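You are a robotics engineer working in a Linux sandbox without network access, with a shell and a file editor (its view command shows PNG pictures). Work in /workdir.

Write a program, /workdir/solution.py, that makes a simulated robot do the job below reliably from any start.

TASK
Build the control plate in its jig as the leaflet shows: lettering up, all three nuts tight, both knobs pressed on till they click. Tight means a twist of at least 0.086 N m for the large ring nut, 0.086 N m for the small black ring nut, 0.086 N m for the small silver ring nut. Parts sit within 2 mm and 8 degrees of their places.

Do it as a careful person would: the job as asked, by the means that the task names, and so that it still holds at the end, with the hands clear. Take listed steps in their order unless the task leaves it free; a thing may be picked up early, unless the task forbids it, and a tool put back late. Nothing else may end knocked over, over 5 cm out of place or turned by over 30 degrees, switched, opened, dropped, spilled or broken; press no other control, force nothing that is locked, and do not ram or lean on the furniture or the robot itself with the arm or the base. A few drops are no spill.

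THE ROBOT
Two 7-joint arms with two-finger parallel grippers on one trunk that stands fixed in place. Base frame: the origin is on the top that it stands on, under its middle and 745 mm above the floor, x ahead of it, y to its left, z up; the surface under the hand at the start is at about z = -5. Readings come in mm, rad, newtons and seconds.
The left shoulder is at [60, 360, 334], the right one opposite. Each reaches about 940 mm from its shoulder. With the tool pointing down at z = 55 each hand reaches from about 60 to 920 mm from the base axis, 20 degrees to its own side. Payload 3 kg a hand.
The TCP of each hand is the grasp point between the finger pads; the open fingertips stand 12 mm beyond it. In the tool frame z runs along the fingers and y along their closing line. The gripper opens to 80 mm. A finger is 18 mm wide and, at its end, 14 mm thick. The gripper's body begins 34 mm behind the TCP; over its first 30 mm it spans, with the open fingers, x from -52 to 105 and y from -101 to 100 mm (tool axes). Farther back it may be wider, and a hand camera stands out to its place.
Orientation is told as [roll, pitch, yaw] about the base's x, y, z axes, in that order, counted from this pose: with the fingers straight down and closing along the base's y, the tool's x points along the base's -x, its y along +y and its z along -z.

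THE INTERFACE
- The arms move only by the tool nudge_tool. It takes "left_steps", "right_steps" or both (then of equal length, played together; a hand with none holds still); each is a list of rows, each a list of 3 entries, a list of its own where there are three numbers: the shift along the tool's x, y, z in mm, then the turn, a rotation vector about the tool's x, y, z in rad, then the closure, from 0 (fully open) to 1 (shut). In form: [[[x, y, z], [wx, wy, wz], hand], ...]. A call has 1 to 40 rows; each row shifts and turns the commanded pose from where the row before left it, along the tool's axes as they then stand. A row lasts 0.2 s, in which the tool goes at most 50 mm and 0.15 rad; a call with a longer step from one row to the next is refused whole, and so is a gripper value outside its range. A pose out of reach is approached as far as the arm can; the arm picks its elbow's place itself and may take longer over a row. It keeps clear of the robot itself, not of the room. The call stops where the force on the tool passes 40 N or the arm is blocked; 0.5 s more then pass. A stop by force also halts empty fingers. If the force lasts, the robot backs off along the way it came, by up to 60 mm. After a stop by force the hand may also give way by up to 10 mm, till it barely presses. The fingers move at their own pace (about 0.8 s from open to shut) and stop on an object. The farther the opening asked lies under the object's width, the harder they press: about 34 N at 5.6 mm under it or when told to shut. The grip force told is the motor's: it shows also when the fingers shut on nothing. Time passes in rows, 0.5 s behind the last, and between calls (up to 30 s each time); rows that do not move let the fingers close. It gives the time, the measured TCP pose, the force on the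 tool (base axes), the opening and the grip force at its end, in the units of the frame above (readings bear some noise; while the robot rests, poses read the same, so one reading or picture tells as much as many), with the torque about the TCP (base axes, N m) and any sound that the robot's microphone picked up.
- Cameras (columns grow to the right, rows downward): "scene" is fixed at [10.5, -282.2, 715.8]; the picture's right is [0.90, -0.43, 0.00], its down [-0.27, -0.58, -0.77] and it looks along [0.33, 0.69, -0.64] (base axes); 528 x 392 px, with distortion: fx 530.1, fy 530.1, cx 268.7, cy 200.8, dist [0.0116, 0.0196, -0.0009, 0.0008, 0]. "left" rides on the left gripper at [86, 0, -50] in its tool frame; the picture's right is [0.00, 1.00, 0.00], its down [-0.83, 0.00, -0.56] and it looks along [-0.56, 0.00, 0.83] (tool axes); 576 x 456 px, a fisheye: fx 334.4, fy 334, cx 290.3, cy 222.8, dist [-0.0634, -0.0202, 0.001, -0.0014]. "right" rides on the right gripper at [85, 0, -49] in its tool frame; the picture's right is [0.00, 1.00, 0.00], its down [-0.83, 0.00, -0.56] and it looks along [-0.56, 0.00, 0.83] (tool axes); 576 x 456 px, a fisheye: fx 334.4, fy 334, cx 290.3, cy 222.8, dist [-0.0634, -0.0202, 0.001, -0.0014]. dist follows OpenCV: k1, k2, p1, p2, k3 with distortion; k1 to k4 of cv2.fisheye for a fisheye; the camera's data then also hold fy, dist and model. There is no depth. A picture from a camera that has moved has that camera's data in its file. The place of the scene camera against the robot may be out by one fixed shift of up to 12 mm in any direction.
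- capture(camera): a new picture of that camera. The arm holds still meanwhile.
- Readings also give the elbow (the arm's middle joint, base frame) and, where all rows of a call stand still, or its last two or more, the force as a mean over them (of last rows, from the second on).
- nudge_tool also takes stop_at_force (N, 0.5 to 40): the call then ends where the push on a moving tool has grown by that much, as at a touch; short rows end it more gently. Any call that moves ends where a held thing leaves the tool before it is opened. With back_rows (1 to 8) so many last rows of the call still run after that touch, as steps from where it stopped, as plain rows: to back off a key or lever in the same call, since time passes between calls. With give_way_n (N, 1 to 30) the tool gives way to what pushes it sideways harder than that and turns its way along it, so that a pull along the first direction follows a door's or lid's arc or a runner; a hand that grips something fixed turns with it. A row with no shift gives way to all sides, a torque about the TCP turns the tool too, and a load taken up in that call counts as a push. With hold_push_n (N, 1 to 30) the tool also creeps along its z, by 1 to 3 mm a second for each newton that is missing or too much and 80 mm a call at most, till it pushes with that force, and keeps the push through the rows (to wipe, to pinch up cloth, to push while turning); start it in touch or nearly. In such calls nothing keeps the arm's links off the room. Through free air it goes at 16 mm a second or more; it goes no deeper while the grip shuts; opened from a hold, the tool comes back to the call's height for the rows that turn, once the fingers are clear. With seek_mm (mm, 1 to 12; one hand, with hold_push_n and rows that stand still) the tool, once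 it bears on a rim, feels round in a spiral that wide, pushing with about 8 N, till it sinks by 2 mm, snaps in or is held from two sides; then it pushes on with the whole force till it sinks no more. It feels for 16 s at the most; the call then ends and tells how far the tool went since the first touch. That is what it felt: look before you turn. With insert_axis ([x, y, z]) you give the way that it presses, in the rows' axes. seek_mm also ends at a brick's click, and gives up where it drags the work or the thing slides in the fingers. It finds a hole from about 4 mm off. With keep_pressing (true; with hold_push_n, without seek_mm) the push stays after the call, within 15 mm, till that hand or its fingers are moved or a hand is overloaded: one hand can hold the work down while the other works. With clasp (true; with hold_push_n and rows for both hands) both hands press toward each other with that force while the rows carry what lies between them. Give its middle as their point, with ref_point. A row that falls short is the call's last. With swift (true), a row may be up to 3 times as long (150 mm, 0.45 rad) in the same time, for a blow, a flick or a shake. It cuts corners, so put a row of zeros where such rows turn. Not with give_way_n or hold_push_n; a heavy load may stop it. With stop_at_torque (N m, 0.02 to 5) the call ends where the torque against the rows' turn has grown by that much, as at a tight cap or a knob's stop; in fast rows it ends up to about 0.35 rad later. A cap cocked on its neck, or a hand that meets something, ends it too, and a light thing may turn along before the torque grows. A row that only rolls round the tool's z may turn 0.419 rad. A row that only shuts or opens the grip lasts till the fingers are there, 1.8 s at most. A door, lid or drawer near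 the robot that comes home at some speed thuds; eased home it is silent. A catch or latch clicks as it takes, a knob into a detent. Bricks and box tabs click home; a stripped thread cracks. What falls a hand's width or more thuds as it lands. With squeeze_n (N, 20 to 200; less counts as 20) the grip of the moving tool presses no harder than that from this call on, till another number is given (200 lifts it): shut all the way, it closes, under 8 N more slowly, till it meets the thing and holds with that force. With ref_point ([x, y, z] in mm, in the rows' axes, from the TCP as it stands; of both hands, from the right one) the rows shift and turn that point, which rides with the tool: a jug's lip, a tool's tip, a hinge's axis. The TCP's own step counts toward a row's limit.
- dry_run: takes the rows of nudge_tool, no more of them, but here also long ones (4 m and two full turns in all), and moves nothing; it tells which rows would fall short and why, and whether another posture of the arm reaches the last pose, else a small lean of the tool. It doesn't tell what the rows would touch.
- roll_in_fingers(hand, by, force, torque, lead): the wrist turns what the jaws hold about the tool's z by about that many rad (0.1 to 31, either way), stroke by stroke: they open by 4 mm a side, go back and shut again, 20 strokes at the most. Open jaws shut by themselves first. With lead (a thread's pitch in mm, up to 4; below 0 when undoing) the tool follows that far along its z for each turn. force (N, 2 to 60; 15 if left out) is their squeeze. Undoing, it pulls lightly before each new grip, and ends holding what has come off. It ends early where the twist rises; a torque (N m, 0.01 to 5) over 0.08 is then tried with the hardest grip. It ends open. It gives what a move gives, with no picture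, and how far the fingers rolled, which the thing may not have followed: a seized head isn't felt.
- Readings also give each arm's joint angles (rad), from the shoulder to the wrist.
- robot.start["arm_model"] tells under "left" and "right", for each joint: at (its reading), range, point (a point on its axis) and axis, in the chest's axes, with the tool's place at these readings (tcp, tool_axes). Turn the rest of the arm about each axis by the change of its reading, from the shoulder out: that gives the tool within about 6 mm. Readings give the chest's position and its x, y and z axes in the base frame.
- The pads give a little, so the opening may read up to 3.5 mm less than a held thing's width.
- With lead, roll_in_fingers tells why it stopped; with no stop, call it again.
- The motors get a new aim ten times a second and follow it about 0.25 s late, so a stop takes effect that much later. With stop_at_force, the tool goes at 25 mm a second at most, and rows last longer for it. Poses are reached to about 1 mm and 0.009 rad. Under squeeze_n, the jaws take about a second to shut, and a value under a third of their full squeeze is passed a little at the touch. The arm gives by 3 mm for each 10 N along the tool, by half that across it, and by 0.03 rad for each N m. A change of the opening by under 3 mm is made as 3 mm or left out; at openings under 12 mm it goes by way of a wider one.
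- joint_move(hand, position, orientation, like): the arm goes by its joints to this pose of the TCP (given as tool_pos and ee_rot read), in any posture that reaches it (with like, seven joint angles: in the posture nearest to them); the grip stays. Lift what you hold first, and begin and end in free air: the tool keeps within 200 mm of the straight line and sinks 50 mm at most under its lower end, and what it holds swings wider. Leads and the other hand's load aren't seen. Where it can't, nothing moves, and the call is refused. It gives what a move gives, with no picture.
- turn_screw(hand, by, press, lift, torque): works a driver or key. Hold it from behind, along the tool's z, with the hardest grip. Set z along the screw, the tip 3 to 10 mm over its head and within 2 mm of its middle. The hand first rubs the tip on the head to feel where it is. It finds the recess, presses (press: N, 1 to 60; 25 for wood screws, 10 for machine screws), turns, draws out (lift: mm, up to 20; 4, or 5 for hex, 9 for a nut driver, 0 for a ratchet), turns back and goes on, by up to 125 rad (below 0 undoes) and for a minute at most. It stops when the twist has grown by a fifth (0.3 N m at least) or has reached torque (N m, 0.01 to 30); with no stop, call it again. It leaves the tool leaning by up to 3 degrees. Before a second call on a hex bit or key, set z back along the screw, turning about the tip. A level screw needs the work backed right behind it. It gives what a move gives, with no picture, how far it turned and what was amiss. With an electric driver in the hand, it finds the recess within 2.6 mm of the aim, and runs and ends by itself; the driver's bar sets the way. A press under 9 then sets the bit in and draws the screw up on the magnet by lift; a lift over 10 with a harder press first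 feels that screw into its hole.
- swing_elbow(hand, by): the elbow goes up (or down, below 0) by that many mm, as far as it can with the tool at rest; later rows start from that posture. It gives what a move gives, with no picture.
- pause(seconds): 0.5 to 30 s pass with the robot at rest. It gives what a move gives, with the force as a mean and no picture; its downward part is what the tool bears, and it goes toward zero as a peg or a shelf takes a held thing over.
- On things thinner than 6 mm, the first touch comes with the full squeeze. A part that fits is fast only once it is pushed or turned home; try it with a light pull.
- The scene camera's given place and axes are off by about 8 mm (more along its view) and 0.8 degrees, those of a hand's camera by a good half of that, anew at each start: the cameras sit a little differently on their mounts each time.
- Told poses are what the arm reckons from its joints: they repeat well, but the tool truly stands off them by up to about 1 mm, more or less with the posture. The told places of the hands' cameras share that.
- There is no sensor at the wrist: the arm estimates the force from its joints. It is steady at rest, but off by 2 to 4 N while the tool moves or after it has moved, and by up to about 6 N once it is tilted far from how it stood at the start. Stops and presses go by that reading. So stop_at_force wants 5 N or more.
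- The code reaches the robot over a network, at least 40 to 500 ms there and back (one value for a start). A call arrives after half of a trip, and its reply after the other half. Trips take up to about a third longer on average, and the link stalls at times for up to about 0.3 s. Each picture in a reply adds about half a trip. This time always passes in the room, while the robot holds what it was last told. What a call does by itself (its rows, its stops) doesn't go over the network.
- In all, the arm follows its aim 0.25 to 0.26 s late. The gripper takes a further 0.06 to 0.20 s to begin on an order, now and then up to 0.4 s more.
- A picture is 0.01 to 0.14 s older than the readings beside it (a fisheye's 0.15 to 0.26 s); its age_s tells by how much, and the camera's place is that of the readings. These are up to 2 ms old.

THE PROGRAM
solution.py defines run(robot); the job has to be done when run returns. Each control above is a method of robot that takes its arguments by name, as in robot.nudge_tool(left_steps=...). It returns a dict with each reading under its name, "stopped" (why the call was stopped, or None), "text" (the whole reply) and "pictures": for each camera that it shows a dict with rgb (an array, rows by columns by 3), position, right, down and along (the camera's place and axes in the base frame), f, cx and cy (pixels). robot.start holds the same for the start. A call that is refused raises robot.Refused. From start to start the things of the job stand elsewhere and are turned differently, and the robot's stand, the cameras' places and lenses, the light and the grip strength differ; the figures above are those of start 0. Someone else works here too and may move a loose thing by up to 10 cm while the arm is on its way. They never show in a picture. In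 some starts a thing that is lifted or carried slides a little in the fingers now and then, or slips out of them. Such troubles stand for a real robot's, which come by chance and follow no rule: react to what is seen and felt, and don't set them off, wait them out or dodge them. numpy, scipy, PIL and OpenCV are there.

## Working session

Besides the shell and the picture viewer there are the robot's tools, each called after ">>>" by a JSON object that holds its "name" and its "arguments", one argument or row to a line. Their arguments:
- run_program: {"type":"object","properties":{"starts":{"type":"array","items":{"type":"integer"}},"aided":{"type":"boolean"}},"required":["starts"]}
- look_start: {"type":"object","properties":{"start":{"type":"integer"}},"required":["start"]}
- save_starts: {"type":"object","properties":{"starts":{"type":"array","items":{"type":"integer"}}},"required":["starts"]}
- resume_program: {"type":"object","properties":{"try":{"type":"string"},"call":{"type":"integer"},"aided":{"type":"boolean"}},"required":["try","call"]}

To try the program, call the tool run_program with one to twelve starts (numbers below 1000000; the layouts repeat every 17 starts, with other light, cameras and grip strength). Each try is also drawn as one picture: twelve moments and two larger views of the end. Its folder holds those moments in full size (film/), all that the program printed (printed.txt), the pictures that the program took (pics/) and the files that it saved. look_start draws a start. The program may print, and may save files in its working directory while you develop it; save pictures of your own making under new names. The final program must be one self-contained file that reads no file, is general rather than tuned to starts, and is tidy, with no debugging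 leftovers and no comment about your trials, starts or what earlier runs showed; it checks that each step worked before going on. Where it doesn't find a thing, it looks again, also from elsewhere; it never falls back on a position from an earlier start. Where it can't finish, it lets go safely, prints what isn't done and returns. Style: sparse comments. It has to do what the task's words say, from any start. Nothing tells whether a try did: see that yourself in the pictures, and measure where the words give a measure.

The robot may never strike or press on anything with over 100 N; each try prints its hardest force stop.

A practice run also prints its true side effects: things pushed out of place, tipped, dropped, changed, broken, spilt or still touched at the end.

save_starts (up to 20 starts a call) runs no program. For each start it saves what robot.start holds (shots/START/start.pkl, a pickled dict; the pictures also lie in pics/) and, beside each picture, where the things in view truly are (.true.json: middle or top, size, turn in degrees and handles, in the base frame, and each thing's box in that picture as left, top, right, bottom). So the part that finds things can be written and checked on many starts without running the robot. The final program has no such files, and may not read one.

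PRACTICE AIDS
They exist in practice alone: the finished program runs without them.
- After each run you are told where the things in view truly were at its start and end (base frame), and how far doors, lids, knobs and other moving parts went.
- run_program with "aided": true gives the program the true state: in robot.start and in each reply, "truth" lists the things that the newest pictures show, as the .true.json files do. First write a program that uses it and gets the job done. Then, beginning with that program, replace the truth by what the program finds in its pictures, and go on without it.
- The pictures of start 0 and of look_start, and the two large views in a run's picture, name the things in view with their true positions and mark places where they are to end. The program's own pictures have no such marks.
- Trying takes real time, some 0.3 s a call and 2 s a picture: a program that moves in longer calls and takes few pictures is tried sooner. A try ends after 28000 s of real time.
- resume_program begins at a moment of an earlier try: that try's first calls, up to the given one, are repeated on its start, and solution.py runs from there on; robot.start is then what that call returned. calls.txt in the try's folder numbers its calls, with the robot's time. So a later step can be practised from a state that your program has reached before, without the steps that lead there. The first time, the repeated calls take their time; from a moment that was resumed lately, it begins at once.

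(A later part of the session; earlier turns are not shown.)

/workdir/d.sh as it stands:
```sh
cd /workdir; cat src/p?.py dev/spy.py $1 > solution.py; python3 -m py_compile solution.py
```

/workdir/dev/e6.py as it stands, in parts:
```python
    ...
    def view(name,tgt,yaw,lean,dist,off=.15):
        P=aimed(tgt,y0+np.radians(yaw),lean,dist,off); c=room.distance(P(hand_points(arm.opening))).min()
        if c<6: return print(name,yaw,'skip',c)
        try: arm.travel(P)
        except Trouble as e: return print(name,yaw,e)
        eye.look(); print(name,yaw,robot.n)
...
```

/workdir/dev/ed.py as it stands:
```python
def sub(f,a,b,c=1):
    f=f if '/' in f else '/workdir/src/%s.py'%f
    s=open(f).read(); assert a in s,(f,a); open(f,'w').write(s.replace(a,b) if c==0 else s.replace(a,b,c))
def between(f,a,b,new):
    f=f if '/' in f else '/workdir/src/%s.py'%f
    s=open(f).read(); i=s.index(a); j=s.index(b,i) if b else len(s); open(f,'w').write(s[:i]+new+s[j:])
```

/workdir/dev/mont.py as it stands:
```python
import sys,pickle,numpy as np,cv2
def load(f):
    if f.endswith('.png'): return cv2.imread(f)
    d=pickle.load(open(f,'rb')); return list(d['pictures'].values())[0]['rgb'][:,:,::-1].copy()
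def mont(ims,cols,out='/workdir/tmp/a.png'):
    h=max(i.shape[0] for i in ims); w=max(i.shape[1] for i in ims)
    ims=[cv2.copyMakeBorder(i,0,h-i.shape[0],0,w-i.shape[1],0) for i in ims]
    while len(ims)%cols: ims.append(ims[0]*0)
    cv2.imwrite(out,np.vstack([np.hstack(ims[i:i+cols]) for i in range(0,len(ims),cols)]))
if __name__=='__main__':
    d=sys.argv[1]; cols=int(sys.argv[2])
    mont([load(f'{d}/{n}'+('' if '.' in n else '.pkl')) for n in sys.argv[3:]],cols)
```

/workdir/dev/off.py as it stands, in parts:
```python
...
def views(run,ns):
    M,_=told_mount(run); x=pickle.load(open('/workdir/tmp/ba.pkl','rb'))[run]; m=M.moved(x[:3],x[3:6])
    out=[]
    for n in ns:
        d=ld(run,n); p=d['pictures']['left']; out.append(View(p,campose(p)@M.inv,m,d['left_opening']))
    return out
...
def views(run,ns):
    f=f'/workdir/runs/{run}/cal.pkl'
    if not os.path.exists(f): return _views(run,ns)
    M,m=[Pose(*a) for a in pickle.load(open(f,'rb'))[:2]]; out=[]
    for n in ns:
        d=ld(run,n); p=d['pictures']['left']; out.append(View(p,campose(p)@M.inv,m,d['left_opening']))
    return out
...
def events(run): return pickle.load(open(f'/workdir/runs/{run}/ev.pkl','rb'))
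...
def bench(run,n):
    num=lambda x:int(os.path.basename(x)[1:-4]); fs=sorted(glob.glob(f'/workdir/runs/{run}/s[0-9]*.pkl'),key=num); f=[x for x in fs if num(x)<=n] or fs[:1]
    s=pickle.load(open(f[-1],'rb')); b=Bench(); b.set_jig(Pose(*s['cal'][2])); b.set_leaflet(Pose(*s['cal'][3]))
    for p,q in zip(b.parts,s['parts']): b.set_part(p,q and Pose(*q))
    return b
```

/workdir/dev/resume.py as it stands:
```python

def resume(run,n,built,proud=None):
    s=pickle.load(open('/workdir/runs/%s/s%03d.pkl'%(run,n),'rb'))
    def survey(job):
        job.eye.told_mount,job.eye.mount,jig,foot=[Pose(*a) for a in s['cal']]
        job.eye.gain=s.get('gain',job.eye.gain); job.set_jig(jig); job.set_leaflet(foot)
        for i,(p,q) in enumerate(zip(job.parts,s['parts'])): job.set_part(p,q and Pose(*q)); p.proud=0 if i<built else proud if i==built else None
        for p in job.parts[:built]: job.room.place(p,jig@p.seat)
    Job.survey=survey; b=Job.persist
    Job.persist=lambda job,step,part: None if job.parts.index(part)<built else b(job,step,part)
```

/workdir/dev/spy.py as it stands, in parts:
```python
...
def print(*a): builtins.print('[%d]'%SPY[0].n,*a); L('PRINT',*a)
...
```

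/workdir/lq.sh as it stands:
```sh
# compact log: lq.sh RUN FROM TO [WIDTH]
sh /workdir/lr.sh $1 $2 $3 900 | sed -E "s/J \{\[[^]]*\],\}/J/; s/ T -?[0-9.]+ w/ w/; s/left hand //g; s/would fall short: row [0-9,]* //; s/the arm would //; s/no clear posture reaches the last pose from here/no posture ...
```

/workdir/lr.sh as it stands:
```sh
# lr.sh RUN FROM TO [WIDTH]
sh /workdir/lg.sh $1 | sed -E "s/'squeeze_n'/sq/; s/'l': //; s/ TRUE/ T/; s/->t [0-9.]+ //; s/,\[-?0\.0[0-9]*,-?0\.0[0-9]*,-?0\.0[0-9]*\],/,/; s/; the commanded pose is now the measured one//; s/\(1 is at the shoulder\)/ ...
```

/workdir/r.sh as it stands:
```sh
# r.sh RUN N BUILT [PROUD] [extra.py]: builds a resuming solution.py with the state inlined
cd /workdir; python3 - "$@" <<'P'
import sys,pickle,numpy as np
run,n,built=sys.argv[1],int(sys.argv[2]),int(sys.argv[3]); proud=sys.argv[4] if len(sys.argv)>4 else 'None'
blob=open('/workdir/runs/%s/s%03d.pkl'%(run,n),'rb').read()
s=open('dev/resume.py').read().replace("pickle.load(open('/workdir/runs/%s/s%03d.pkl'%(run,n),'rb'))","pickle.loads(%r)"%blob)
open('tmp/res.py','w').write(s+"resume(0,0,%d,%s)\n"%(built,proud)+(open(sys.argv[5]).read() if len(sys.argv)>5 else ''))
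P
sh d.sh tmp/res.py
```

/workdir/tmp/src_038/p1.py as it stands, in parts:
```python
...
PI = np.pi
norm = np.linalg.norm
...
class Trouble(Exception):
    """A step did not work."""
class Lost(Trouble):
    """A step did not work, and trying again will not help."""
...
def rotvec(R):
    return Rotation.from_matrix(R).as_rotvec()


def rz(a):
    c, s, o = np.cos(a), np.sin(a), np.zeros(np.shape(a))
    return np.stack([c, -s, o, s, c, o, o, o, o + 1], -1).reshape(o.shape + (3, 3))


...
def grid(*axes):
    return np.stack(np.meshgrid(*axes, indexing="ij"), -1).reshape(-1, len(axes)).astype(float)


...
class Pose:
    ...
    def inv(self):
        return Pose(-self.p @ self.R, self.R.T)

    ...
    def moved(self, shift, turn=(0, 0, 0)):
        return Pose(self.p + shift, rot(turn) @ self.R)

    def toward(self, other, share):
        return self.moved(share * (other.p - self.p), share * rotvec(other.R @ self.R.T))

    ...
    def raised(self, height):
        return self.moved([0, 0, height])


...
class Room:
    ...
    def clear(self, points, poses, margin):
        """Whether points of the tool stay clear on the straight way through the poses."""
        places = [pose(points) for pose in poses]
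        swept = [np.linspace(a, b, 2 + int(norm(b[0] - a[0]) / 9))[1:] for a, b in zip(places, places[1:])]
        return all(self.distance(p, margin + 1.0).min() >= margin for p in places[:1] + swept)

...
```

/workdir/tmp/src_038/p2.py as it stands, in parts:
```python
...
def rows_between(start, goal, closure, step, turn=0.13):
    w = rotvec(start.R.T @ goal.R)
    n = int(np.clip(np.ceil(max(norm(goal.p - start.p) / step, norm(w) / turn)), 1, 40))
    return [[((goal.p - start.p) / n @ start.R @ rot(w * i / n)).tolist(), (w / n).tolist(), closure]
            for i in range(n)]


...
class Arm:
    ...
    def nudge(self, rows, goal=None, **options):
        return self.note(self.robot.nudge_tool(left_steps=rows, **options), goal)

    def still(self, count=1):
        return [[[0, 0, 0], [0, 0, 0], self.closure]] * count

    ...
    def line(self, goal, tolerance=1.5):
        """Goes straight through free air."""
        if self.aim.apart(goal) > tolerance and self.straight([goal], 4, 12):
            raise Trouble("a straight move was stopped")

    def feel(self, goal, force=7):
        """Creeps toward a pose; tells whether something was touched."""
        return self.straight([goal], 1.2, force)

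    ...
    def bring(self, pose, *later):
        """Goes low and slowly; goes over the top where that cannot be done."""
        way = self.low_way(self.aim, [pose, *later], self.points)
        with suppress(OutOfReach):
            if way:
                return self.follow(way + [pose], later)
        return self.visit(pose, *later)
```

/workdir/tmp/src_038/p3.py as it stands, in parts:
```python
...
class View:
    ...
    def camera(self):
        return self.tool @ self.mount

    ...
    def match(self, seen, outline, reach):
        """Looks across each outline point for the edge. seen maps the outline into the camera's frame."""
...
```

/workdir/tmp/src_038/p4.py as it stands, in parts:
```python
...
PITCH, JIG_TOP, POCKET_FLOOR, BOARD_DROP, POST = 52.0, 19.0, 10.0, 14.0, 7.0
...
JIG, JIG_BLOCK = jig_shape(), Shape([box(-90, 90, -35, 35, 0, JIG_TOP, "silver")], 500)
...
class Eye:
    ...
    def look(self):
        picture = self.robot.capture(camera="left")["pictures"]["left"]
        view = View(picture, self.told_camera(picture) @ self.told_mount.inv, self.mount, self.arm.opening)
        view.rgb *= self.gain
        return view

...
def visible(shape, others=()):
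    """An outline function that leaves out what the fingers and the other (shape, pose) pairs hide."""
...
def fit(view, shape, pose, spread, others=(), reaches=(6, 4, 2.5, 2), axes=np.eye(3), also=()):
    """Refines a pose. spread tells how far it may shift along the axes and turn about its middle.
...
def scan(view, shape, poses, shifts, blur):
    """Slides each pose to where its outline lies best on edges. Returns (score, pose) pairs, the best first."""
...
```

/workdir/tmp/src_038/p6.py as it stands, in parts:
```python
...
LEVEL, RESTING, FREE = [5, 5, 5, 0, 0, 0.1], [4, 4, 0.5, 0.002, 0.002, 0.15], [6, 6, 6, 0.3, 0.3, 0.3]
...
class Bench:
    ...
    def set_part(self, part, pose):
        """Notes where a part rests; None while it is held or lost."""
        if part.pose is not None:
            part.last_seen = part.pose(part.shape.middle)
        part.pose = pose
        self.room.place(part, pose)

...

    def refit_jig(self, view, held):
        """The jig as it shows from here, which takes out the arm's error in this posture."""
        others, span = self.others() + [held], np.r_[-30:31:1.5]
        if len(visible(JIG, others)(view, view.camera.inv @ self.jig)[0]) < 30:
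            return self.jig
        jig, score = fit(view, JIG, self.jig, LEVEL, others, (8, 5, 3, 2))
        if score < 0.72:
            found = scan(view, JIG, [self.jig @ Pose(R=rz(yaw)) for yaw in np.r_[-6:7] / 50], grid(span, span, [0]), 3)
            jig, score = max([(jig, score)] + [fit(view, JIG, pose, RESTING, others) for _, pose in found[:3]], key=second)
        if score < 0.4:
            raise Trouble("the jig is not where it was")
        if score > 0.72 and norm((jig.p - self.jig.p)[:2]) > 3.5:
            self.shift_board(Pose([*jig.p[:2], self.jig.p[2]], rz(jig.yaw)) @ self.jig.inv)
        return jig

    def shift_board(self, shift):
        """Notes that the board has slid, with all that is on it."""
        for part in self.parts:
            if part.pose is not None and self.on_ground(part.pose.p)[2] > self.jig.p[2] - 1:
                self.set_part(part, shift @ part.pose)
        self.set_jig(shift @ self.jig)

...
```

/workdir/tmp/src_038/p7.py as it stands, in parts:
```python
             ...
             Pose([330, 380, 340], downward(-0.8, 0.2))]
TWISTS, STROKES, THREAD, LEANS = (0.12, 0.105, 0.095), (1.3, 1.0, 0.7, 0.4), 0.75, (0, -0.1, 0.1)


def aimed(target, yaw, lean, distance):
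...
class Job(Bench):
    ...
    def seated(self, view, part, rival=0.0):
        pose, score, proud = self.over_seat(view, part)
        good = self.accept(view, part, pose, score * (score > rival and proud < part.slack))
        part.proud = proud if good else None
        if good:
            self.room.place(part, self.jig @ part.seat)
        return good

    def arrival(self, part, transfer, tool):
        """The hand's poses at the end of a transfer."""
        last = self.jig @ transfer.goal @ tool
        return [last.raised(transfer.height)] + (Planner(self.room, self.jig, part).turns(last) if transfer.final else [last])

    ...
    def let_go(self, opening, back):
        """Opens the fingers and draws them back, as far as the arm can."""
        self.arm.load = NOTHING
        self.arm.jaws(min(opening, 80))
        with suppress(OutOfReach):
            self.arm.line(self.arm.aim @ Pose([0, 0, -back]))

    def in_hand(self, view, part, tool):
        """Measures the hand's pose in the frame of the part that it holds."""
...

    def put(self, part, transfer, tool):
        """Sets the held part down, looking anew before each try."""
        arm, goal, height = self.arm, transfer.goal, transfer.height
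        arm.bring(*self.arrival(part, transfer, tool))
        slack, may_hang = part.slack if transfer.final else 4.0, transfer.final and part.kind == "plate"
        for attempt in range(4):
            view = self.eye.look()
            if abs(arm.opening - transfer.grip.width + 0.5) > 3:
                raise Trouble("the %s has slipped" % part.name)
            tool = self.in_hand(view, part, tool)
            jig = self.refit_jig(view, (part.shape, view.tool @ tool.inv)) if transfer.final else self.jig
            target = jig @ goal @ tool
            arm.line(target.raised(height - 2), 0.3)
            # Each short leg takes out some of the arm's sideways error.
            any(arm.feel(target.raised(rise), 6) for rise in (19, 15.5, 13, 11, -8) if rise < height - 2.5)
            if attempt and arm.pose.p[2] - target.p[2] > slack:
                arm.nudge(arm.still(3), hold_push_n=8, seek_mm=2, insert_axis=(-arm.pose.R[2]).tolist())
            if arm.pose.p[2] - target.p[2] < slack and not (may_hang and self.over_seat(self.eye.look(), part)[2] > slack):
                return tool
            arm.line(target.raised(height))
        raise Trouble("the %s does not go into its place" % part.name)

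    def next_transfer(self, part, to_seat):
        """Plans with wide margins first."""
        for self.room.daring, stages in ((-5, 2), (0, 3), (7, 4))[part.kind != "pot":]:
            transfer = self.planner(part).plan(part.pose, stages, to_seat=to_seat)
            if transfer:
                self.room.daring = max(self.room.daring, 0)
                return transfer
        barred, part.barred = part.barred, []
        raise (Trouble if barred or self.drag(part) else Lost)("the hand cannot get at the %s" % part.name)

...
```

```bash
cd /workdir && sed -n 1,75p src/p1.py; cat dev/ed.py
```

```text
"""Builds the control plate in its jig with the left arm and its hand camera. Units: mm, rad, N."""
from collections import namedtuple
from contextlib import suppress
from copy import copy
from functools import lru_cache
from itertools import chain, islice, product, takewhile
from operator import itemgetter

import cv2
import numpy as np
from scipy import ndimage
from scipy.sparse.csgraph import dijkstra
from scipy.spatial.distance import cdist
from scipy.spatial.transform import Rotation

PI = np.pi
norm = np.linalg.norm
first, second = itemgetter(0), itemgetter(1)


class Trouble(Exception):
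    """A step did not work."""


class Lost(Trouble):
    """A step did not work, and trying again will not help."""


class OutOfReach(Trouble):
    """The arm cannot make a planned move."""


# ---------------------------------------------------------------- geometry

def rot(vector):
    return Rotation.from_rotvec(vector).as_matrix()


def rotvec(R):
    return Rotation.from_matrix(R).as_rotvec()


def rz(a):
    c, s, o = np.cos(a), np.sin(a), np.zeros(np.shape(a))
    return np.stack([c, -s, o, s, c, o, o, o, o + 1], -1).reshape(o.shape + (3, 3))


def ry(a):
    c, s, o = np.cos(a), np.sin(a), np.zeros(np.shape(a))
    return np.stack([c, o, s, o, o + 1, o, -s, o, c], -1).reshape(o.shape + (3, 3))


def wrap(a, period=2 * PI):
    return (a + period / 2) % period - period / 2


def unit(v):
    return v / (norm(v, axis=-1, keepdims=True) + 1e-12)


def grid(*axes):
    return np.stack(np.meshgrid(*axes, indexing="ij"), -1).reshape(-1, len(axes)).astype(float)


def downward(yaw, lean=0.0):
    """Tool axes with the fingers down; a lean above 0 raises the camera's side."""
    return rz(yaw) @ ry(lean) @ np.diag([-1.0, 1.0, -1.0])


class Pose:
    def __init__(self, p=(0, 0, 0), R=None):
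        self.p = np.array(p, float)
        self.R = np.eye(3) if R is None else R

    def __call__(self, points):
def sub(f,a,b,c=1):
    f=f if '/' in f else '/workdir/src/%s.py'%f
    s=open(f).read(); assert a in s,(f,a); open(f,'w').write(s.replace(a,b) if c==0 else s.replace(a,b,c))
def between(f,a,b,new):
    f=f if '/' in f else '/workdir/src/%s.py'%f
    s=open(f).read(); i=s.index(a); j=s.index(b,i) if b else len(s); open(f,'w').write(s[:i]+new+s[j:])
```

```bash
cd /workdir && sed -n 75,337p src/p1.py
```

```text
    def __call__(self, points):
        return np.asarray(points, float) @ self.R.T + self.p

    def __matmul__(self, other):
        return Pose(self(other.p), self.R @ other.R)

    @property
    def inv(self):
        return Pose(-self.p @ self.R, self.R.T)

    @property
    def yaw(self):
        return np.arctan2(self.R[1, 0], self.R[0, 0])

    @property
    def tilt(self):
        return np.arccos(np.clip(self.R[2, 2], -1, 1))

    def moved(self, shift, turn=(0, 0, 0)):
        return Pose(self.p + shift, rot(turn) @ self.R)

    def toward(self, other, share):
        return self.moved(share * (other.p - self.p), share * rotvec(other.R @ self.R.T))

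    def apart(self, other):
        return max(norm(other.p - self.p), 80 * norm(rotvec(other.R @ self.R.T)))

    def raised(self, height):
        return self.moved([0, 0, height])


# ---------------------------------------------------------------- the arm's shape and postures

SHOULDER = np.array([60.0, 360.0, 334.0])
UPPER_ARM, FOREARM, WRIST = np.array([[82.5, 0, 316], [-82.5, 0, 384], [-88, 0, 207]])
LIMITS = np.array([[-2.862, -1.727, -2.862, 0.105, -2.862, -0.575, -3.647],
                   [2.862, 1.727, 2.862, 3.036, 2.862, 3.124, 2.076]])
WEIGHTS = np.array([1, 4, 1, 4, 4, 4, 4])
# Balls that cover the links: link, centre in the link's frame, radius.
BALLS = np.array([
    [0, 0, 0, -290, 70], [0, -60, 0, -284, 90], [0, 0, 0, -240, 69], [0, 0, 0, -195, 69],
    [1, 0, 65, 0, 64], [1, 0, 50, -50, 58], [1, 0, 15, -110, 57], [1, 0, 0, -170, 57],
    [2, 0, -65, 0, 64], [2, 0, 0, 0, 60], [2, 0, -50, 50, 58], [2, 0, -15, 110, 57], [2, 0, 0, 170, 57],
    [3, -82, 0, -90, 58], [3, 0, -60, 0, 66], [4, 0, 60, 0, 66], [4, -82, 0, 90, 58],
    [5, 0, 0, -220, 58], [5, 0, -50, -170, 48], [5, 0, -75, -85, 60], [5, 0, -76, 0, 63],
    [6, 0, 0, 0, 54], [6, -88, 0, -42, 52], [6, -88, 0, 15, 48],
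    [7, 0, 0, -130, 47], [7, 0, 58, -125, 32], [7, -34, 0, -56, 22], [7, 55, 0, -75, 15],
    [7, 94, -10, -64, 12], [7, 94, 10, -64, 12], *[[7, 0, y, z, 31] for y in (-72, -36, 0, 36, 72) for z in (-60, -90)]], float)
LINK, RADII = BALLS[:, 0].astype(int), BALLS[:, 4]
# Straight moves may come a little nearer to the robot itself than joint moves.
JOINT_SPARE, NUDGE_SPARE, ROOM_SPARE = 1.0, -4.0, 8.0


def link_frames(q):
    """Axes and origins of the base and the seven links, for each row of joint angles."""
    R = [np.tile(np.eye(3), (len(q), 1, 1))]
    for i in range(7):
        R.append(R[-1] @ (ry(q[:, i]) if i % 2 else rz(-q[:, i])))
    shoulder = np.tile(SHOULDER, (len(q), 1))
    elbow = shoulder + R[3] @ UPPER_ARM
    wrist = elbow + R[4] @ FOREARM
    tcp = wrist + R[6] @ WRIST
    return np.stack(R, 1), np.stack([shoulder] * 3 + [elbow] * 2 + [wrist] * 2 + [tcp], 1)


def tool_at(q):
    R, P = link_frames(q[None])
    return Pose(P[0, 7], R[0, 7])


def postures(pose):
    """All joint angles that reach a tool pose, evenly sampled."""
    q7 = np.linspace(*LIMITS[:, 6], 700)
    R6 = pose.R @ rz(q7)
    v = SHOULDER - pose.p + R6 @ WRIST
    a, b = norm(UPPER_ARM), norm(FOREARM)
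    found = []
    with np.errstate(invalid="ignore"):
        q4 = np.arccos(((v ** 2).sum(1) - a * a - b * b) / (2 * a * b)) + np.arccos(UPPER_ARM @ FOREARM / a / b)
        v4 = -ry(-q4) @ UPPER_ARM - FOREARM
        v6 = np.einsum("nij,ni->nj", R6, v)
        for side in (1, -1):
            q6 = wrap(side * np.arccos(v4[:, 2] / np.hypot(v6[:, 0], v6[:, 2])) - np.arctan2(v6[:, 0], v6[:, 2]))
            v5 = np.einsum("nij,nj->ni", ry(q6), v6)
            q5 = wrap(np.arctan2(v5[:, 1], v5[:, 0]) - np.arctan2(v4[:, 1], v4[:, 0]))
            R3 = R6 @ (ry(q4) @ rz(-q5) @ ry(q6)).transpose(0, 2, 1)
            for s in (1, -1):
                found.append(np.stack([-np.arctan2(s * R3[:, 1, 2], s * R3[:, 0, 2]), s * np.arccos(R3[:, 2, 2]),
                                       -np.arctan2(s * R3[:, 2, 1], -s * R3[:, 2, 0]), q4, q5, q6, q7], 1))
    q = np.vstack(found)
    q = q[((q > LIMITS[0]) & (q < LIMITS[1])).all(1)]
    run = np.cumsum(np.sqrt(np.diff(q, axis=0, prepend=q[:1]) ** 2 @ WEIGHTS))
    return q[np.unique(run // 0.2, return_index=True)[1]]


def ball_centres(q):
    R, P = link_frames(q)
    return P[:, LINK] + np.einsum("nkij,kj->nki", R[:, LINK], BALLS[:, 1:4])


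def self_gaps(q):
    """Room to spare beyond the distance that the robot keeps from itself, at the forearm and at the hand."""
    c, near, far = ball_centres(q), LINK <= 2, LINK >= 5
    gaps = (norm(c[:, near, None] - c[:, None, far], axis=-1) - RADII[near, None] - RADII[far]).min(1)
    return gaps[:, LINK[far] < 7].min(1) - 20, gaps[:, LINK[far] == 7].min(1) - 42


def self_clearance(q):
    return np.minimum(*self_gaps(q))


def jacobian(R, P):
    axes = np.stack([R[:, i + 1, :, 1] if i % 2 else -R[:, i + 1, :, 2] for i in range(7)], 1)
    return np.concatenate([np.cross(axes, P[:, 7:] - P[:, [0, 0, 0, 3, 5, 5, 7]]) / 300, axes], 2)


def drift(q, start, goal):
    """The postures that the arm takes by itself on a straight move, and whether they get there."""
    count = 2 + int(start.apart(goal) / 10)
    path = [q]
    for share in np.r_[1:count + 1, count, count] / count:
        pose, (R, P), step = start.toward(goal, share), link_frames(path[-1]), 0
        error = np.c_[(pose.p - P[:, 7]) / 300, rotvec(pose.R @ R[:, 7].transpose(0, 2, 1))]
        J = jacobian(R, P)
        for _ in range(2):
            step = (J @ np.linalg.solve(J.transpose(0, 2, 1) @ J + 1e-4 * np.eye(6), error[..., None]))[..., 0]
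            J = J * ((path[-1] + step > LIMITS[0]) & (path[-1] + step < LIMITS[1]))[..., None]
        path.append(np.clip(path[-1] + step, *LIMITS))
    return path, (norm(error, axis=1) < 0.003) & (np.abs(np.diff(path, axis=0)).max((0, 2)) < 0.5)


def hops(a, b):
    """The costs of the small changes of posture from each of a to each of b; infinite for large ones."""
    gap = (a[:, None] - b) ** 2 @ WEIGHTS
    return np.where(gap < 0.6, 2.5 * gap + 0.4, np.inf)


def swings(q):
    return hops(q, q) + np.where(self_clearance(q) < JOINT_SPARE, np.inf, 0)


def hand_points(opening):
    """Points on the fingers and a little outside the gripper's body and its fittings, in the tool frame."""
    profile = [(0, 12), (7, 12), (14, 12), (0, 3), (15, 3), (0, -6), (16, -6), (8, -16), (22, -16), (27, -26)]
    fingers = [(x, s * (opening / 2 + y), z) for x in (-9, 0, 9) for s in (-1, 1) for y, z in profile]
    span = np.linspace(-104, 104, 15)
    return np.vstack([fingers, grid([-22, 0, 22], span, [-31]), grid([-34, 34], span, [-62, -95]),
                      grid([-55, -38], [-18, 0, 18], [-34, -54, -74]), grid([72, 90, 107], [-15, 0, 15], [-37, -64])])


class Room:
    """Boxes that the arm keeps clear of. The hand travels above ceiling; daring is taken off the arm's margins."""

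    def __init__(self):
        self.boxes, self.ceiling, self.daring = {}, 270.0, 0
        self.add("mast", Pose([0, 0, 0], ry(-0.18)), [-30, -35, 0], [30, 35, 1000])
        self.add("mast foot", Pose(), [-70, -60, -20], [70, 60, 110])

    def add(self, name, pose, low, high):
        low, high = np.array(low, float), np.array(high, float)
        self.boxes[name] = (pose((low + high) / 2), pose.R, (high - low) / 2)

    def place(self, part, pose):
        corners = part.shape.corners
        for piece, points in (("body", corners[corners[:, 2] < 25]), ("stem", corners[corners[:, 2] >= 25])):
            self.boxes.pop((part.name, piece), None)
            if pose is not None and len(points):
                self.add((part.name, piece), pose, points.min(0) * [1, 1, 0], points.max(0))

    def distance(self, points, far=50.0):
        """How far each point is from the nearest box, up to far."""
        least, flat = np.full(points.shape[:-1], far), points.reshape(-1, 3)
        low, high = flat.min(0) - far, flat.max(0) + far
        centres, axes, halves = map(np.array, zip(*self.boxes.values()))
        reach = (np.abs(axes) * halves[:, None]).sum(2)
        for i in np.flatnonzero(((centres + reach > low) & (centres - reach < high)).all(1)):
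            d = np.abs((points - centres[i]) @ axes[i]) - halves[i]
            least = np.minimum(least, norm(np.maximum(d, 0), axis=-1) + np.minimum(d.max(-1), 0))
        return least

    def clear(self, points, poses, margin):
        """Whether points of the tool stay clear on the straight way through the poses."""
        places = [pose(points) for pose in poses]
        swept = [np.linspace(a, b, 2 + int(norm(b[0] - a[0]) / 9))[1:] for a, b in zip(places, places[1:])]
        return all(self.distance(p, margin + 1.0).min() >= margin for p in places[:1] + swept)

    def arm_clearance(self, q):
        links = (LINK >= 3) & (RADII > 31)
        return (self.distance(ball_centres(q)[:, links], 120.0) - RADII[links]).min(1)

    def strain(self, q, spare):
        """How awkward each posture is: near joint limits, itself, the room or a singularity."""
        def lack(value, enough):
            return np.maximum(0, 1 - value / enough) ** 2
        slack = np.minimum(q - LIMITS[0], LIMITS[1] - q)
        R, P = link_frames(q)
        elbow, dexterity = P[:, 3] - SHOULDER, np.linalg.svd(jacobian(R, P), compute_uv=False)[:, -1]
        (forearm, hand), free = self_gaps(q), self.arm_clearance(q)
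        barred = (forearm < spare) | (np.minimum(hand - spare, free - ROOM_SPARE) < -self.daring)
        return (2 * lack(slack, np.array([.5, .4, .5, .25, .5, .4, .6])).sum(1) + 4 * lack(slack, 0.06).sum(1)
                + 4 * lack(hand, 40) + lack(hand, 4) + 3 * lack(forearm, 38) + lack(forearm, 4) + 6 * lack(free, 45)
                + 3 * lack(dexterity, 0.3) + (elbow[:, 1] / 300) ** 2 + ((326 - elbow[:, 2]) / 300) ** 2
                + np.where(barred, np.inf, 0))

    def effort(self, pose, spare=NUDGE_SPARE):
        q = postures(pose)
        return self.strain(q, spare).min() if len(q) else np.inf

    @lru_cache(300)
    def outlook(self, *poses):
        """The clear postures for the first pose, and what it costs to go on from each through the later poses."""
        q = postures(poses[0])
        cost = self.strain(q, NUDGE_SPARE) if len(q) else np.zeros(0)
        q, cost = q[cost < np.inf], cost[cost < np.inf]
        return q, cost + self.onward(q, *poses)

    def onward(self, q, here, *poses):
        if not poses or not len(q):
            return np.zeros(len(q))
        if here.apart(poses[0]) > 35:
            poses = here.toward(poses[0], 1 / (1 + here.apart(poses[0]) // 35)), *poses
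        later, cost = self.outlook(*poses)
        if np.isinf(cost).all():
            return np.full(len(q), np.inf)
        cost = (dijkstra(swings(later)) + cost).min(1)
        path, arrived = drift(q, here, poses[0])
        arrived &= self.strain(path[-1], NUDGE_SPARE) < np.inf
        return (hops(np.where(arrived[:, None], path[-1], q), later) + cost).min(1) + 8 * ~arrived

    def ways_out(self, pose, points):
        """Ways of two straight legs from a pose up to where a joint move may begin or end."""
        rise = max(0, self.ceiling + 24 - pose(points)[:, 2].min())
        margin = min(0, self.distance(pose(points)).min() - 0.1)
        outward = unit((pose.p - SHOULDER) * [1, 1, 0])
        for shift in (0, 15, 30, -25, 50, -50, 80, 110):
            gate = pose.raised(rise).moved(shift * outward)
            if self.clear(points, [gate], 13) and self.effort(gate, 5) < np.inf:
                for knee in (pose.raised(rise * share) for share in (1, 0.5, 0.2, 0.05)):
                    if self.clear(points, [pose, knee, gate], margin) and self.effort(knee) < np.inf:
                        yield knee, gate

    def ways_in(self, points, *poses):
        """The ways down to the first pose on which some posture leads on through all of them."""
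        return ((knee, gate) for knee, gate in self.ways_out(poses[0], points)
                if self.outlook(gate, knee, *poses)[1].min(initial=np.inf) < np.inf)

    def low_ways(self, start, end, points):
        """Ways between two poses in short legs that stay just above the work, each with a cost for its detour."""
        swing = rotvec(end.R @ start.R.T)
        outward = unit(((start.p + end.p) / 2 - SHOULDER) * [1, 1, 0])
        turns = [swing] + [swing - 2 * PI * unit(swing)] * bool(abs(swing[2]) > 1.2 and abs(unit(swing)[2]) > 0.99)
        for bow, (early, late), turn in product((0, 40, -40, 90), ((0, 1), (0.45, 1), (0.3, 0.7)), turns):
            t = np.linspace(0, 1, 101)
            p = start.p + np.outer(t, end.p - start.p) * [1, 1, 0] + np.outer(np.sin(PI * t), bow * outward)
            share = np.clip((t - early) / (late - early), 0, 1)
            run = np.r_[0, np.cumsum(np.hypot(norm(np.diff(p, axis=0), axis=1) / 50, np.diff(share) * norm(turn) / 0.5))]
            stops = np.searchsorted(run, np.linspace(0, run[-1], 2 + int(run[-1])))
            poses = [Pose(p[i], rot(turn * share[i]) @ start.R) for i in stops]
            rises = [next((rise for rise in range(0, 120, 7) if self.clear(points, [a.raised(rise), b.raised(rise)], 9)), None)
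                     for a, b in zip(poses, poses[1:])]
            if None not in rises:
                rises = np.maximum.accumulate(rises + [end.p[2] - start.p[2]])
                yield abs(bow) / 60 + early + 0.3 * norm(turn), [pose.raised(rise) for pose, rise in zip(poses, rises)]
```

```bash
cd /workdir && cat > tmp/q3.py <<'E'
exec(open('/workdir/dev/off.py').read())
from multiprocessing import Pool
def pd(A,B): d=A.inv@B; return np.r_[d.p,np.degrees(rotvec(d.R))].round(2)
def bal(view,jig,others):
    seen=view.camera.inv@jig; edge=visible(JIG,others)(view,seen)
    _,_,clarity,offset=view.match(seen,edge,2); good=clarity*np.exp(-(offset/1.2)**2); c=abs(edge[1][:,1])>.5
    return good[c].mean(),good[~c].mean(),c.sum()
def one(run):
    run=run[5:]; out=[]
    gain=pickle.load(open(sorted(glob.glob(f'runs/{run}/s*.pkl'))[-1],'rb'))['gain']
    for ev in events(run):
        v=views(run,[ev[1]])[0]; v.rgb*=gain; b=bench(run,ev[1]); p=next(q for q in b.parts if q.name==ev[2])
        P=v.tool@Pose(*ev[4]).inv if ev[0]=='hand' else Pose(*ev[3])
        if norm((b.jig(p.seat.p)-P.p)[:2])>8 or ev[1]>280 and '177' in run: continue
        others=b.others(p)+[(p.shape,P if ev[0]=='hand' else b.jig@p.seat)]
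        j,sc=fit(v,JIG,b.jig,LEVEL,others,(8,5,3,2))
        j2,sc2=fit(v,JIG,b.jig@Pose([9,0,0]),LEVEL,others,(8,5,3,2))
        out.append((run,ev[1],p.name,sc,*bal(v,j,others),pd(b.jig,j)[0],sc2,*bal(v,j2,others),pd(j,j2)[0]))
    return out
R=sum(Pool(6).map(one,sorted(glob.glob('runs/038_*'))),[])
A=np.array([r[3:] for r in R]); print(np.percentile(A,[0,1,5,50,95,99,100],axis=0))
for r in sorted(R,key=lambda r:r[4])[:8]: print(r[:3],np.round(r[3:],2))
bad=A[abs(A[:,-1])>2]; print(len(bad),len(A),np.nanpercentile(bad,[0,5,50,95,99,100],axis=0)[:,5:])
print((bad[:,5]>.72).sum(),((bad[:,6]+bad[:,7])/2>.72).sum(),((A[:,1]+A[:,2])/2<.72).sum())
E
OMP_NUM_THREADS=1 python3 tmp/q3.py 2>&1 | tail -32; nproc
```

```text
numpy/_core/_methods.py:144: RuntimeWarning: invalid value encountered in scalar divide
  ret = ret.dtype.type(ret / rcount)
/workdir/tmp/q3.py:7: RuntimeWarning: Mean of empty slice.
  return good[c].mean(),good[~c].mean(),c.sum()
numpy/_core/_methods.py:144: RuntimeWarning: invalid value encountered in scalar divide
  ret = ret.dtype.type(ret / rcount)
/workdir/tmp/q3.py:7: RuntimeWarning: Mean of empty slice.
  return good[c].mean(),good[~c].mean(),c.sum()
numpy/_core/_methods.py:144: RuntimeWarning: invalid value encountered in scalar divide
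  ret = ret.dtype.type(ret / rcount)
[[  0.731   0.724   0.655   8.     -1.99    0.405     nan   0.551   0.      0.   ]
 [  0.762   0.757   0.701  11.     -1.8     0.434     nan   0.587   0.      0.007]
 [  0.815   0.817   0.789  13.     -1.334   0.509     nan   0.68   12.      0.552]
 [  0.895   0.921   0.887  46.     -0.24    0.658     nan   0.814  46.      7.65 ]
 [  0.949   0.977   0.955  95.4     0.964   0.869     nan   0.939  94.4    11.224]
 [  0.973   0.986   0.973 113.28    1.593   0.949     nan   0.953 111.     12.08 ]
 [  0.984   0.991   0.99  119.      1.82    0.954     nan   0.967 115.     13.18 ]]
('038_start174', 67, 'toggle switch') [ 0.84  0.72  0.88 56.    0.51  0.61  0.09  0.8  56.    9.3 ]
('038_start185', 48, 'toggle switch') [ 0.85  0.73  0.88 31.   -0.17  0.69  0.25  0.79 33.    9.43]
('038_start176', 61, 'toggle switch') [ 0.86  0.76  0.88 30.   -0.73  0.68  0.23  0.78 32.    9.73]
('038_start185', 728, 'silver nut') [ 0.77  0.76  0.78 59.   -0.28  0.59  0.52  0.62 58.    7.51]
('038_start182', 54, 'toggle switch') [ 0.81  0.76  0.82 30.   -0.96  0.56  0.12  0.71 54.    9.55]
('038_start174', 95, 'blue pot') [ 0.82  0.76  0.84 35.   -0.08  0.66  0.16  0.82 47.    6.09]
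('038_start173', 82, 'toggle switch') [ 0.82  0.76  0.84 56.   -0.01  0.58  0.13  0.73 55.    9.36]
('038_start173', 70, 'toggle switch') [ 0.8   0.77  0.81 31.   -0.64  0.63  0.2   0.72 32.    9.53]
347 373 [[  0.405   0.031   0.551   0.      2.11 ]
 [  0.509   0.071   0.672  12.      3.993]
 [  0.648   0.159   0.809  47.      7.96 ]
 [  0.841   0.484   0.919  94.7    11.316]
 [  0.869   0.555   0.951 111.     12.21 ]
 [  0.91    0.602   0.967 115.     13.18 ]]
95 0 0
2
```

```bash
cd /workdir && cat > tmp/e1.py <<'E'
exec(open('dev/ed.py').read())
between('p6','    def refit_jig','    def shift_board','''    def jig_score(self, view, jig, held):
        """How well the jig's edges show at a pose, the long and the short ones alike; 0 where too few are in sight."""
        edge = visible(JIG, self.others() + [held])(view, view.camera.inv @ jig)
        short = abs(edge[1][:, 1]) > 0.5
        if short.sum() < 6 or (~short).sum() < 24:
            return 0.0
        clarity, offset = view.match(view.camera.inv @ jig, edge, 2)[2:]
        return np.mean([np.mean(clarity * np.exp(-(offset / 1.2) ** 2), where=chosen) for chosen in (short, ~short)])

    def refit_jig(self, view, held):
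        """The jig as it shows from here, which takes out the arm's error in this posture."""
        others, span = self.others() + [held], np.r_[-30:31:1.5]
        if not self.jig_score(view, self.jig, held):
            return fit(view, JIG, self.jig, [0, 1, 0.5, 0, 0, 0.01], others, axes=self.jig.R)[0]
        jigs = [fit(view, JIG, self.jig, LEVEL, others, (8, 5, 3, 2))[0]]
        if self.jig_score(view, jigs[0], held) < 0.72:
            found = scan(view, JIG, [self.jig @ Pose(R=rz(yaw)) for yaw in np.r_[-6:7] / 50], grid(span, span, [0]), 3)
            jigs += [fit(view, JIG, pose, RESTING, others)[0] for _, pose in found[:3]]
        score, jig = max(((self.jig_score(view, jig, held), jig) for jig in jigs), key=first)
        if score < 0.4:
            raise Trouble("the jig is not where it was")
        if score > 0.72 and norm((jig.p - self.jig.p)[:2]) > 3.5:
            self.shift_board(Pose([*jig.p[:2], self.jig.p[2]], rz(jig.yaw)) @ self.jig.inv)
        return jig

''')
between('p7','    def put(','    def next_transfer','''    def sight_jig(self, view, part, tool):
        """Measures the jig past the held part, from a little aside where that hides it."""
        for aside in (view.tool.moved(shift * self.jig.R[:, 1]) for shift in (40, -40)):
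            hidden = not self.jig_score(view, self.jig, (part.shape, view.tool @ tool.inv))
            if hidden and self.room.clear(self.arm.points, [aside], 2):
                with suppress(OutOfReach):
                    self.arm.line(aside)
                    view = self.eye.look()
        return self.refit_jig(view, (part.shape, view.tool @ tool.inv))

    def rock(self, plate, tool, seat):
        """Where the held plate hangs on a bushing, levels it while swaying it about its lower end. Returns the hand's
        pose in its frame."""
        arm, tool = self.arm, self.in_hand(self.eye.look(), plate, tool)
        pose = arm.aim @ tool.inv
        if pose.tilt < HANGING:
            return tool
        pivot = Pose([-PITCH * np.sign(pose.R[2, 0]), 0, 0])
        way = [pose.toward(seat, k / 36) @ pivot @ Pose(R=rz(0.02 * np.sin(k * PI / 6))) @ pivot.inv @ tool for k in range(37)]
        arm.nudge([row for a, b in zip(way, way[1:]) for row in rows_between(a, b, arm.closure, 5)], stop_at_force=12)
        return self.in_hand(self.eye.look(), plate, tool)

    def put(self, part, transfer, tool):
        """Sets the held part down, looking anew before each try."""
        arm, goal, height = self.arm, transfer.goal, transfer.height
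        arm.bring(*self.arrival(part, transfer, tool))
        slack, may_hang = part.slack if transfer.final else 4.0, transfer.final and part.kind == "plate"
        for attempt in range(4):
            view = self.eye.look()
            if abs(arm.opening - transfer.grip.width + 0.5) > 3:
                raise Trouble("the %s has slipped" % part.name)
            tool = self.in_hand(view, part, tool)
            place = (self.sight_jig(view, part, tool) if transfer.final else self.jig) @ goal
            arm.line(place.raised(height - 2) @ tool, 0.3)
            # Each short leg takes out some of the arm's sideways error.
            any(arm.feel(place.raised(rise) @ tool, 6) for rise in (19, 15.5, 13, 11, -8) if rise < height - 2.5)
            if attempt and arm.pose(tool.inv.p)[2] - place.p[2] > slack:
                arm.nudge(arm.still(3), hold_push_n=8, seek_mm=2, insert_axis=(-arm.pose.R[2]).tolist())
            if may_hang and arm.pose(tool.inv.p)[2] - place.p[2] < 7:
                tool = self.rock(part, tool, place)
            pose = arm.pose @ tool.inv
            if pose.p[2] - place.p[2] < slack and not (may_hang and pose.tilt > HANGING):
                return tool
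            arm.line(place.raised(height) @ tool)
        raise Trouble("the %s does not go into its place" % part.name)

''')
sub('p7','(1.3, 1.0, 0.7, 0.4), 0.75, (0, -0.1, 0.1)\n','(1.3, 1.0, 0.7, 0.4), 0.75, (0, -0.1, 0.1)\nHANGING = 0.04\n')
E
python3 tmp/e1.py
cat > tmp/x1.py <<'E'
def _test(job,step,part):
    if part.kind!='plate': return
    ev=EVS; tool=Pose(*ev); job.set_part(part,None); job.arm.closure=1.0; job.arm.load=tool.inv(part.shape.hull)
    v=job.eye.look(); jig=job.refit_jig(v,(part.shape,job.jig@part.seat))
    tool=job.rock(part,tool,jig@part.seat); pose=job.arm.pose@tool.inv
    print('after rock',pd(jig@part.seat,pose),pose.tilt)
    job.let_go(49,20); print('seated',job.seated(job.eye.look(),part),part.proud)
    raise Lost('end of test')
Job.persist=_test
E
python3 - <<'E'
import pickle
ev=[e for e in pickle.load(open('/workdir/runs/038_start177/ev.pkl','rb')) if e[0]=='hand' and e[1]==308][0]
open('/workdir/tmp/x1.py','a').write('EVS=(np.array(%r),np.array(%r))\n'%(ev[4][0].tolist(),ev[4][1].tolist()))
E
sh r.sh 038_start177 258 3 None tmp/x1.py
```

```text
(no output)
```

>>> {"name": "resume_program", "arguments": {
  "try": "038_start177",
  "call": 321,
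  "aided": true
}}

```text
start 177: the program ran to its end; ended at 585 s after 17 calls; force stops 0; side effects: none; picture: runs/039_start177/film.png
truly, at the start (base frame, mm): toggle switch middle [194.0, 629.0, 39.0], turned -87.0 degrees; blue volume pot middle [125.0, 508.0, 21.0], turned 76.0 degrees; green tone pot middle [143.0, 238.0, 21.0], turned 73.0 degrees; brass control plate middle [295.0, 587.0, 21.0], turned -87.0 degrees; large ring nut middle [216.0, 245.0, 23.0], turned -87.0 degrees; small black ring nut middle [218.0, 193.0, 23.0], turned -87.0 degrees; black dome knob middle [302.0, 218.0, 29.0], turned -87.0 degrees; small silver ring nut middle [220.0, 141.0, 23.0], turned -87.0 degrees; cream dome knob middle [304.0, 162.0, 29.0], turned -87.0 degrees; control plate leaflet middle [498.0, 322.0, 132.0], turned -80.0 degrees; alloy jig middle [254.0, 386.0, 23.0], turned -87.0 degrees; control plate work board middle [254.0, 386.0, 13.0], turned -87.0 degrees; double-coil pickup leaflet middle [534.0, -192.0, 132.0], turned -87.0 degrees; black bobbin middle [305.0, 28.0, 19.0], turned -87.0 degrees; bar magnet middle [327.0, -71.0, 22.0], turned -87.0 degrees; steel keeper bar middle [270.0, -73.0, 22.0], turned -87.0 degrees
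truly, at the end (base frame, mm): toggle switch middle [252.0, 438.0, 49.0], turned -87.0 degrees; blue volume pot middle [201.0, 558.0, 35.0], turned 14.0 degrees; green tone pot middle [253.0, 334.0, 45.0], turned -88.0 degrees; brass control plate middle [254.0, 387.0, 49.0], turned -87.0 degrees; large ring nut middle [216.0, 245.0, 23.0], turned -87.0 degrees; small black ring nut middle [218.0, 193.0, 23.0], turned -87.0 degrees; black dome knob middle [302.0, 218.0, 29.0], turned -87.0 degrees; small silver ring nut middle [220.0, 141.0, 23.0], turned -87.0 degrees; cream dome knob middle [304.0, 162.0, 29.0], turned -87.0 degrees; control plate leaflet middle [498.0, 322.0, 132.0], turned -80.0 degrees; alloy jig middle [254.0, 386.0, 23.0], turned -87.0 degrees; control plate work board middle [254.0, 386.0, 13.0], turned -87.0 degrees; double-coil pickup leaflet middle [534.0, -192.0, 132.0], turned -87.0 degrees
[3] after rock [-0.5, 0.1, 1.0, 0.2, -0.6, 0.5] 0.010865110193912855
[7] seated True 1.0478429319115605
[7] Stopped: end of test. Not fitted: plate, large nut, black nut, silver nut, black knob, cream knob.
[17] real 15 s
```

```bash
cd /workdir && sh lq.sh 039_start177 0 8 230; sh lq.sh 038_start177 84 112 200
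```

```text
   ## jig [-0.0,1.8,0.4,0.0,0.0,-0.1] 0.91
   ## in hand plate [-0.2,0.0,3.3,-0.0,-1.1,-0.3] [(0.81),(0.48),(0.41),(0.27)]
   ## PRINT after rock [-0.5,0.1,1.0,0.2,-0.6,0.5] 0.010865110193912855
4 N {sq: 200,(2,[0,0,0],[0,0,0],0.39)} p [252.1,440.7,51.2] [-0.002,-0.011,1.623] F [0.2,-1.4,0.6] w 49.2 0.1 q [-0.78,0.17,0.76,2.98,1.86,-0.13,-0.25]
6 N {sf: 12,(6,[-0.0,0.0,-20.0],0.39)} p [252.7,440.4,71.3] [0.0,-0.007,1.621] F [0.0,-1.3,-0.1] w 49.2 0.1 q [-1.32,0.24,1.22,2.9,2.17,-0.28,-0.67]
   ## jig [-0.1,1.9,-0.1,0.0,0.0,-0.1] 0.92
   ## over_seat plate score 0.92 proud 1.0
   ## seen plate c7 0.92 [254.9 386.4  48.3] yaw -87.6 tilt 0.2
   ## PRINT seated True 1.0478429319115605
   ## PRINT Stopped: end of test. Not fitted: plate,large nut,black nut,silver nut,black knob,cream knob.
84 N {sf: 12,(1,[-0.4,-0.1,-0.7],0.74)} p [139.5,517.9,50.9] [0.002,0.96,0.483] F [-0.4,-3.6,-0.2] w 20.8 0.0 q [-1.63,0.37,0.68,2.76,-0.59,1.16,0.17]
86 N {sf: 7,(18,[-0.1,0.1,21.2],0.74)} p [123.7,509.9,38.6] [0.002,0.96,0.483] F [-0.4,-3.8,0.7] w 20.8 0.1 q [-1.62,0.4,0.63,2.79,-0.65,1.12,0.2]
87 N {sq: 25,(2,[0,0,0],[0,0,0],1.0)} p [123.8,510.0,38.9] [0.002,0.962,0.484] F [-0.1,-4.8,1.5] w 6.4 37.3 q [-1.62,0.4,0.63,2.79,-0.65,1.12,0.2]
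89 N {sf: 12,(4,[11.5,0.0,-8.0],1.0)} p [124.0,509.9,52.8] [0.002,0.96,0.485] F [-0.4,-4.5,0.2] w 6.4 37.6 q [-1.64,0.33,0.67,2.81,-0.6,1.13,0.16]
91 N {sf: 12,(4,[11.5,0.0,-8.0],1.0)} p [123.0,510.0,66.8] [0.002,0.962,0.485] F [-1.5,-5.3,-0.3] w 6.4 37.3 q [-1.65,0.26,0.7,2.83,-0.54,1.14,0.1]
93 N {sf: 12,(8,[-16.2,9.0,-23.1],[-0.251,-0.0,0.175],1.0)} p [147.1,527.9,66.6] [-0.002,0.96,0.176] F [0.4,-4.0,-0.6] w 6.4 37.7 q [-1.57,0.3,0.76,2.79,-0.7,1.19,0.08]
95 N {sf: 12,(8,[-13.6,17.2,-19.5],[-0.251,0.001,0.174],1.0)} p [170.1,546.0,66.7] [0.005,0.958,-0.129] F [1.4,-5.0,0.6] w 6.4 37.4 q [-1.46,0.3,0.78,2.78,-0.87,1.21,0.04]
96 J p [170.4,546.4,67.0] [0.004,0.96,-0.127] F [0.3,-5.2,0.1] w 6.4 37.8 q [-1.16,0.24,0.51,2.79,-0.8,1.14,-0.02]
98 N {sf: 12,(8,[-10.1,23.5,-14.2],[-0.248,0.002,0.174],1.0)} p [192.7,564.4,66.7] [-0.003,0.962,-0.431] F [1.1,-2.5,-0.1] w 4.4 28.4 q [-1.1,0.24,0.52,2.79,-1.0,1.14,-0.06]
99 N {sq: 25,(2,[0,0,0],[0,0,0],1.0)} p [192.6,564.4,66.7] [-0.003,0.962,-0.431] F [1.4,-2.6,-0.1] w 4.4 28.9 q [-1.1,0.24,0.52,2.79,-1.0,1.14,-0.06]
101 N {sf: 12,(6,[17.2,-0.0,-12.0],1.0)} p [192.5,564.0,87.2] [-0.003,0.962,-0.43] F [1.4,-3.0,-1.3] w 4.4 28.5 q [-1.1,0.14,0.54,2.82,-0.92,1.14,-0.14]
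103 N {sf: 12,(6,[7.5,16.1,10.4],1.0)} p [188.2,584.7,88.0] [-0.005,0.961,-0.44] F [2.6,-4.0,-1.0] w 4.4 28.1 q [-1.12,0.15,0.5,2.8,-0.98,1.13,-0.16]
105 N {sf: 7,(39,[-38.1,-0.2,26.7],1.0)} p [187.9,584.4,66.6] [-0.004,0.96,-0.438] F [0.7,-3.3,1.1] w 4.4 28.4 q [-1.11,0.25,0.47,2.78,-1.05,1.13,-0.09] TOUCH 20
106 N {sq: 200,(2,[0,0,0],[0,0,0],0.78)} p [187.9,584.4,66.6] [-0.004,0.96,-0.438] F [0.5,-3.3,0.6] w 17.2 0.2 q [-1.11,0.25,0.47,2.78,-1.05,1.13,-0.09]
108 N {sf: 12,(8,[0.0,0.0,-30.0],0.78)} p [210.3,574.3,83.6] [-0.004,0.96,-0.438] F [0.1,-5.0,0.4] w 17.2 0.1 q [-1.08,0.2,0.52,2.76,-0.94,1.16,-0.14]
   ## PRINT Trying again: a part slipped in the fingers.
110 N {sf: 12,(9,[28.3,-0.1,-19.8],0.78)} p [210.0,574.0,117.9] [-0.003,0.961,-0.438] F [1.1,-3.7,0.4] w 17.2 0.1 q [-1.07,0.04,0.55,2.8,-0.83,1.17,-0.26]
111 J p [232.3,567.4,127.8] [0.108,0.913,-0.403] F [1.9,-3.1,2.2] w 17.2 0.1 q [-1.03,-0.03,0.57,2.82,-0.81,1.12,-0.25]
112 J p [224.0,587.8,159.6] [0.085,0.499,-0.054] F [1.0,-2.8,0.8] w 17.2 0.0 q [-0.36,-0.33,-0.42,2.88,-0.66,0.99,-0.32]
```

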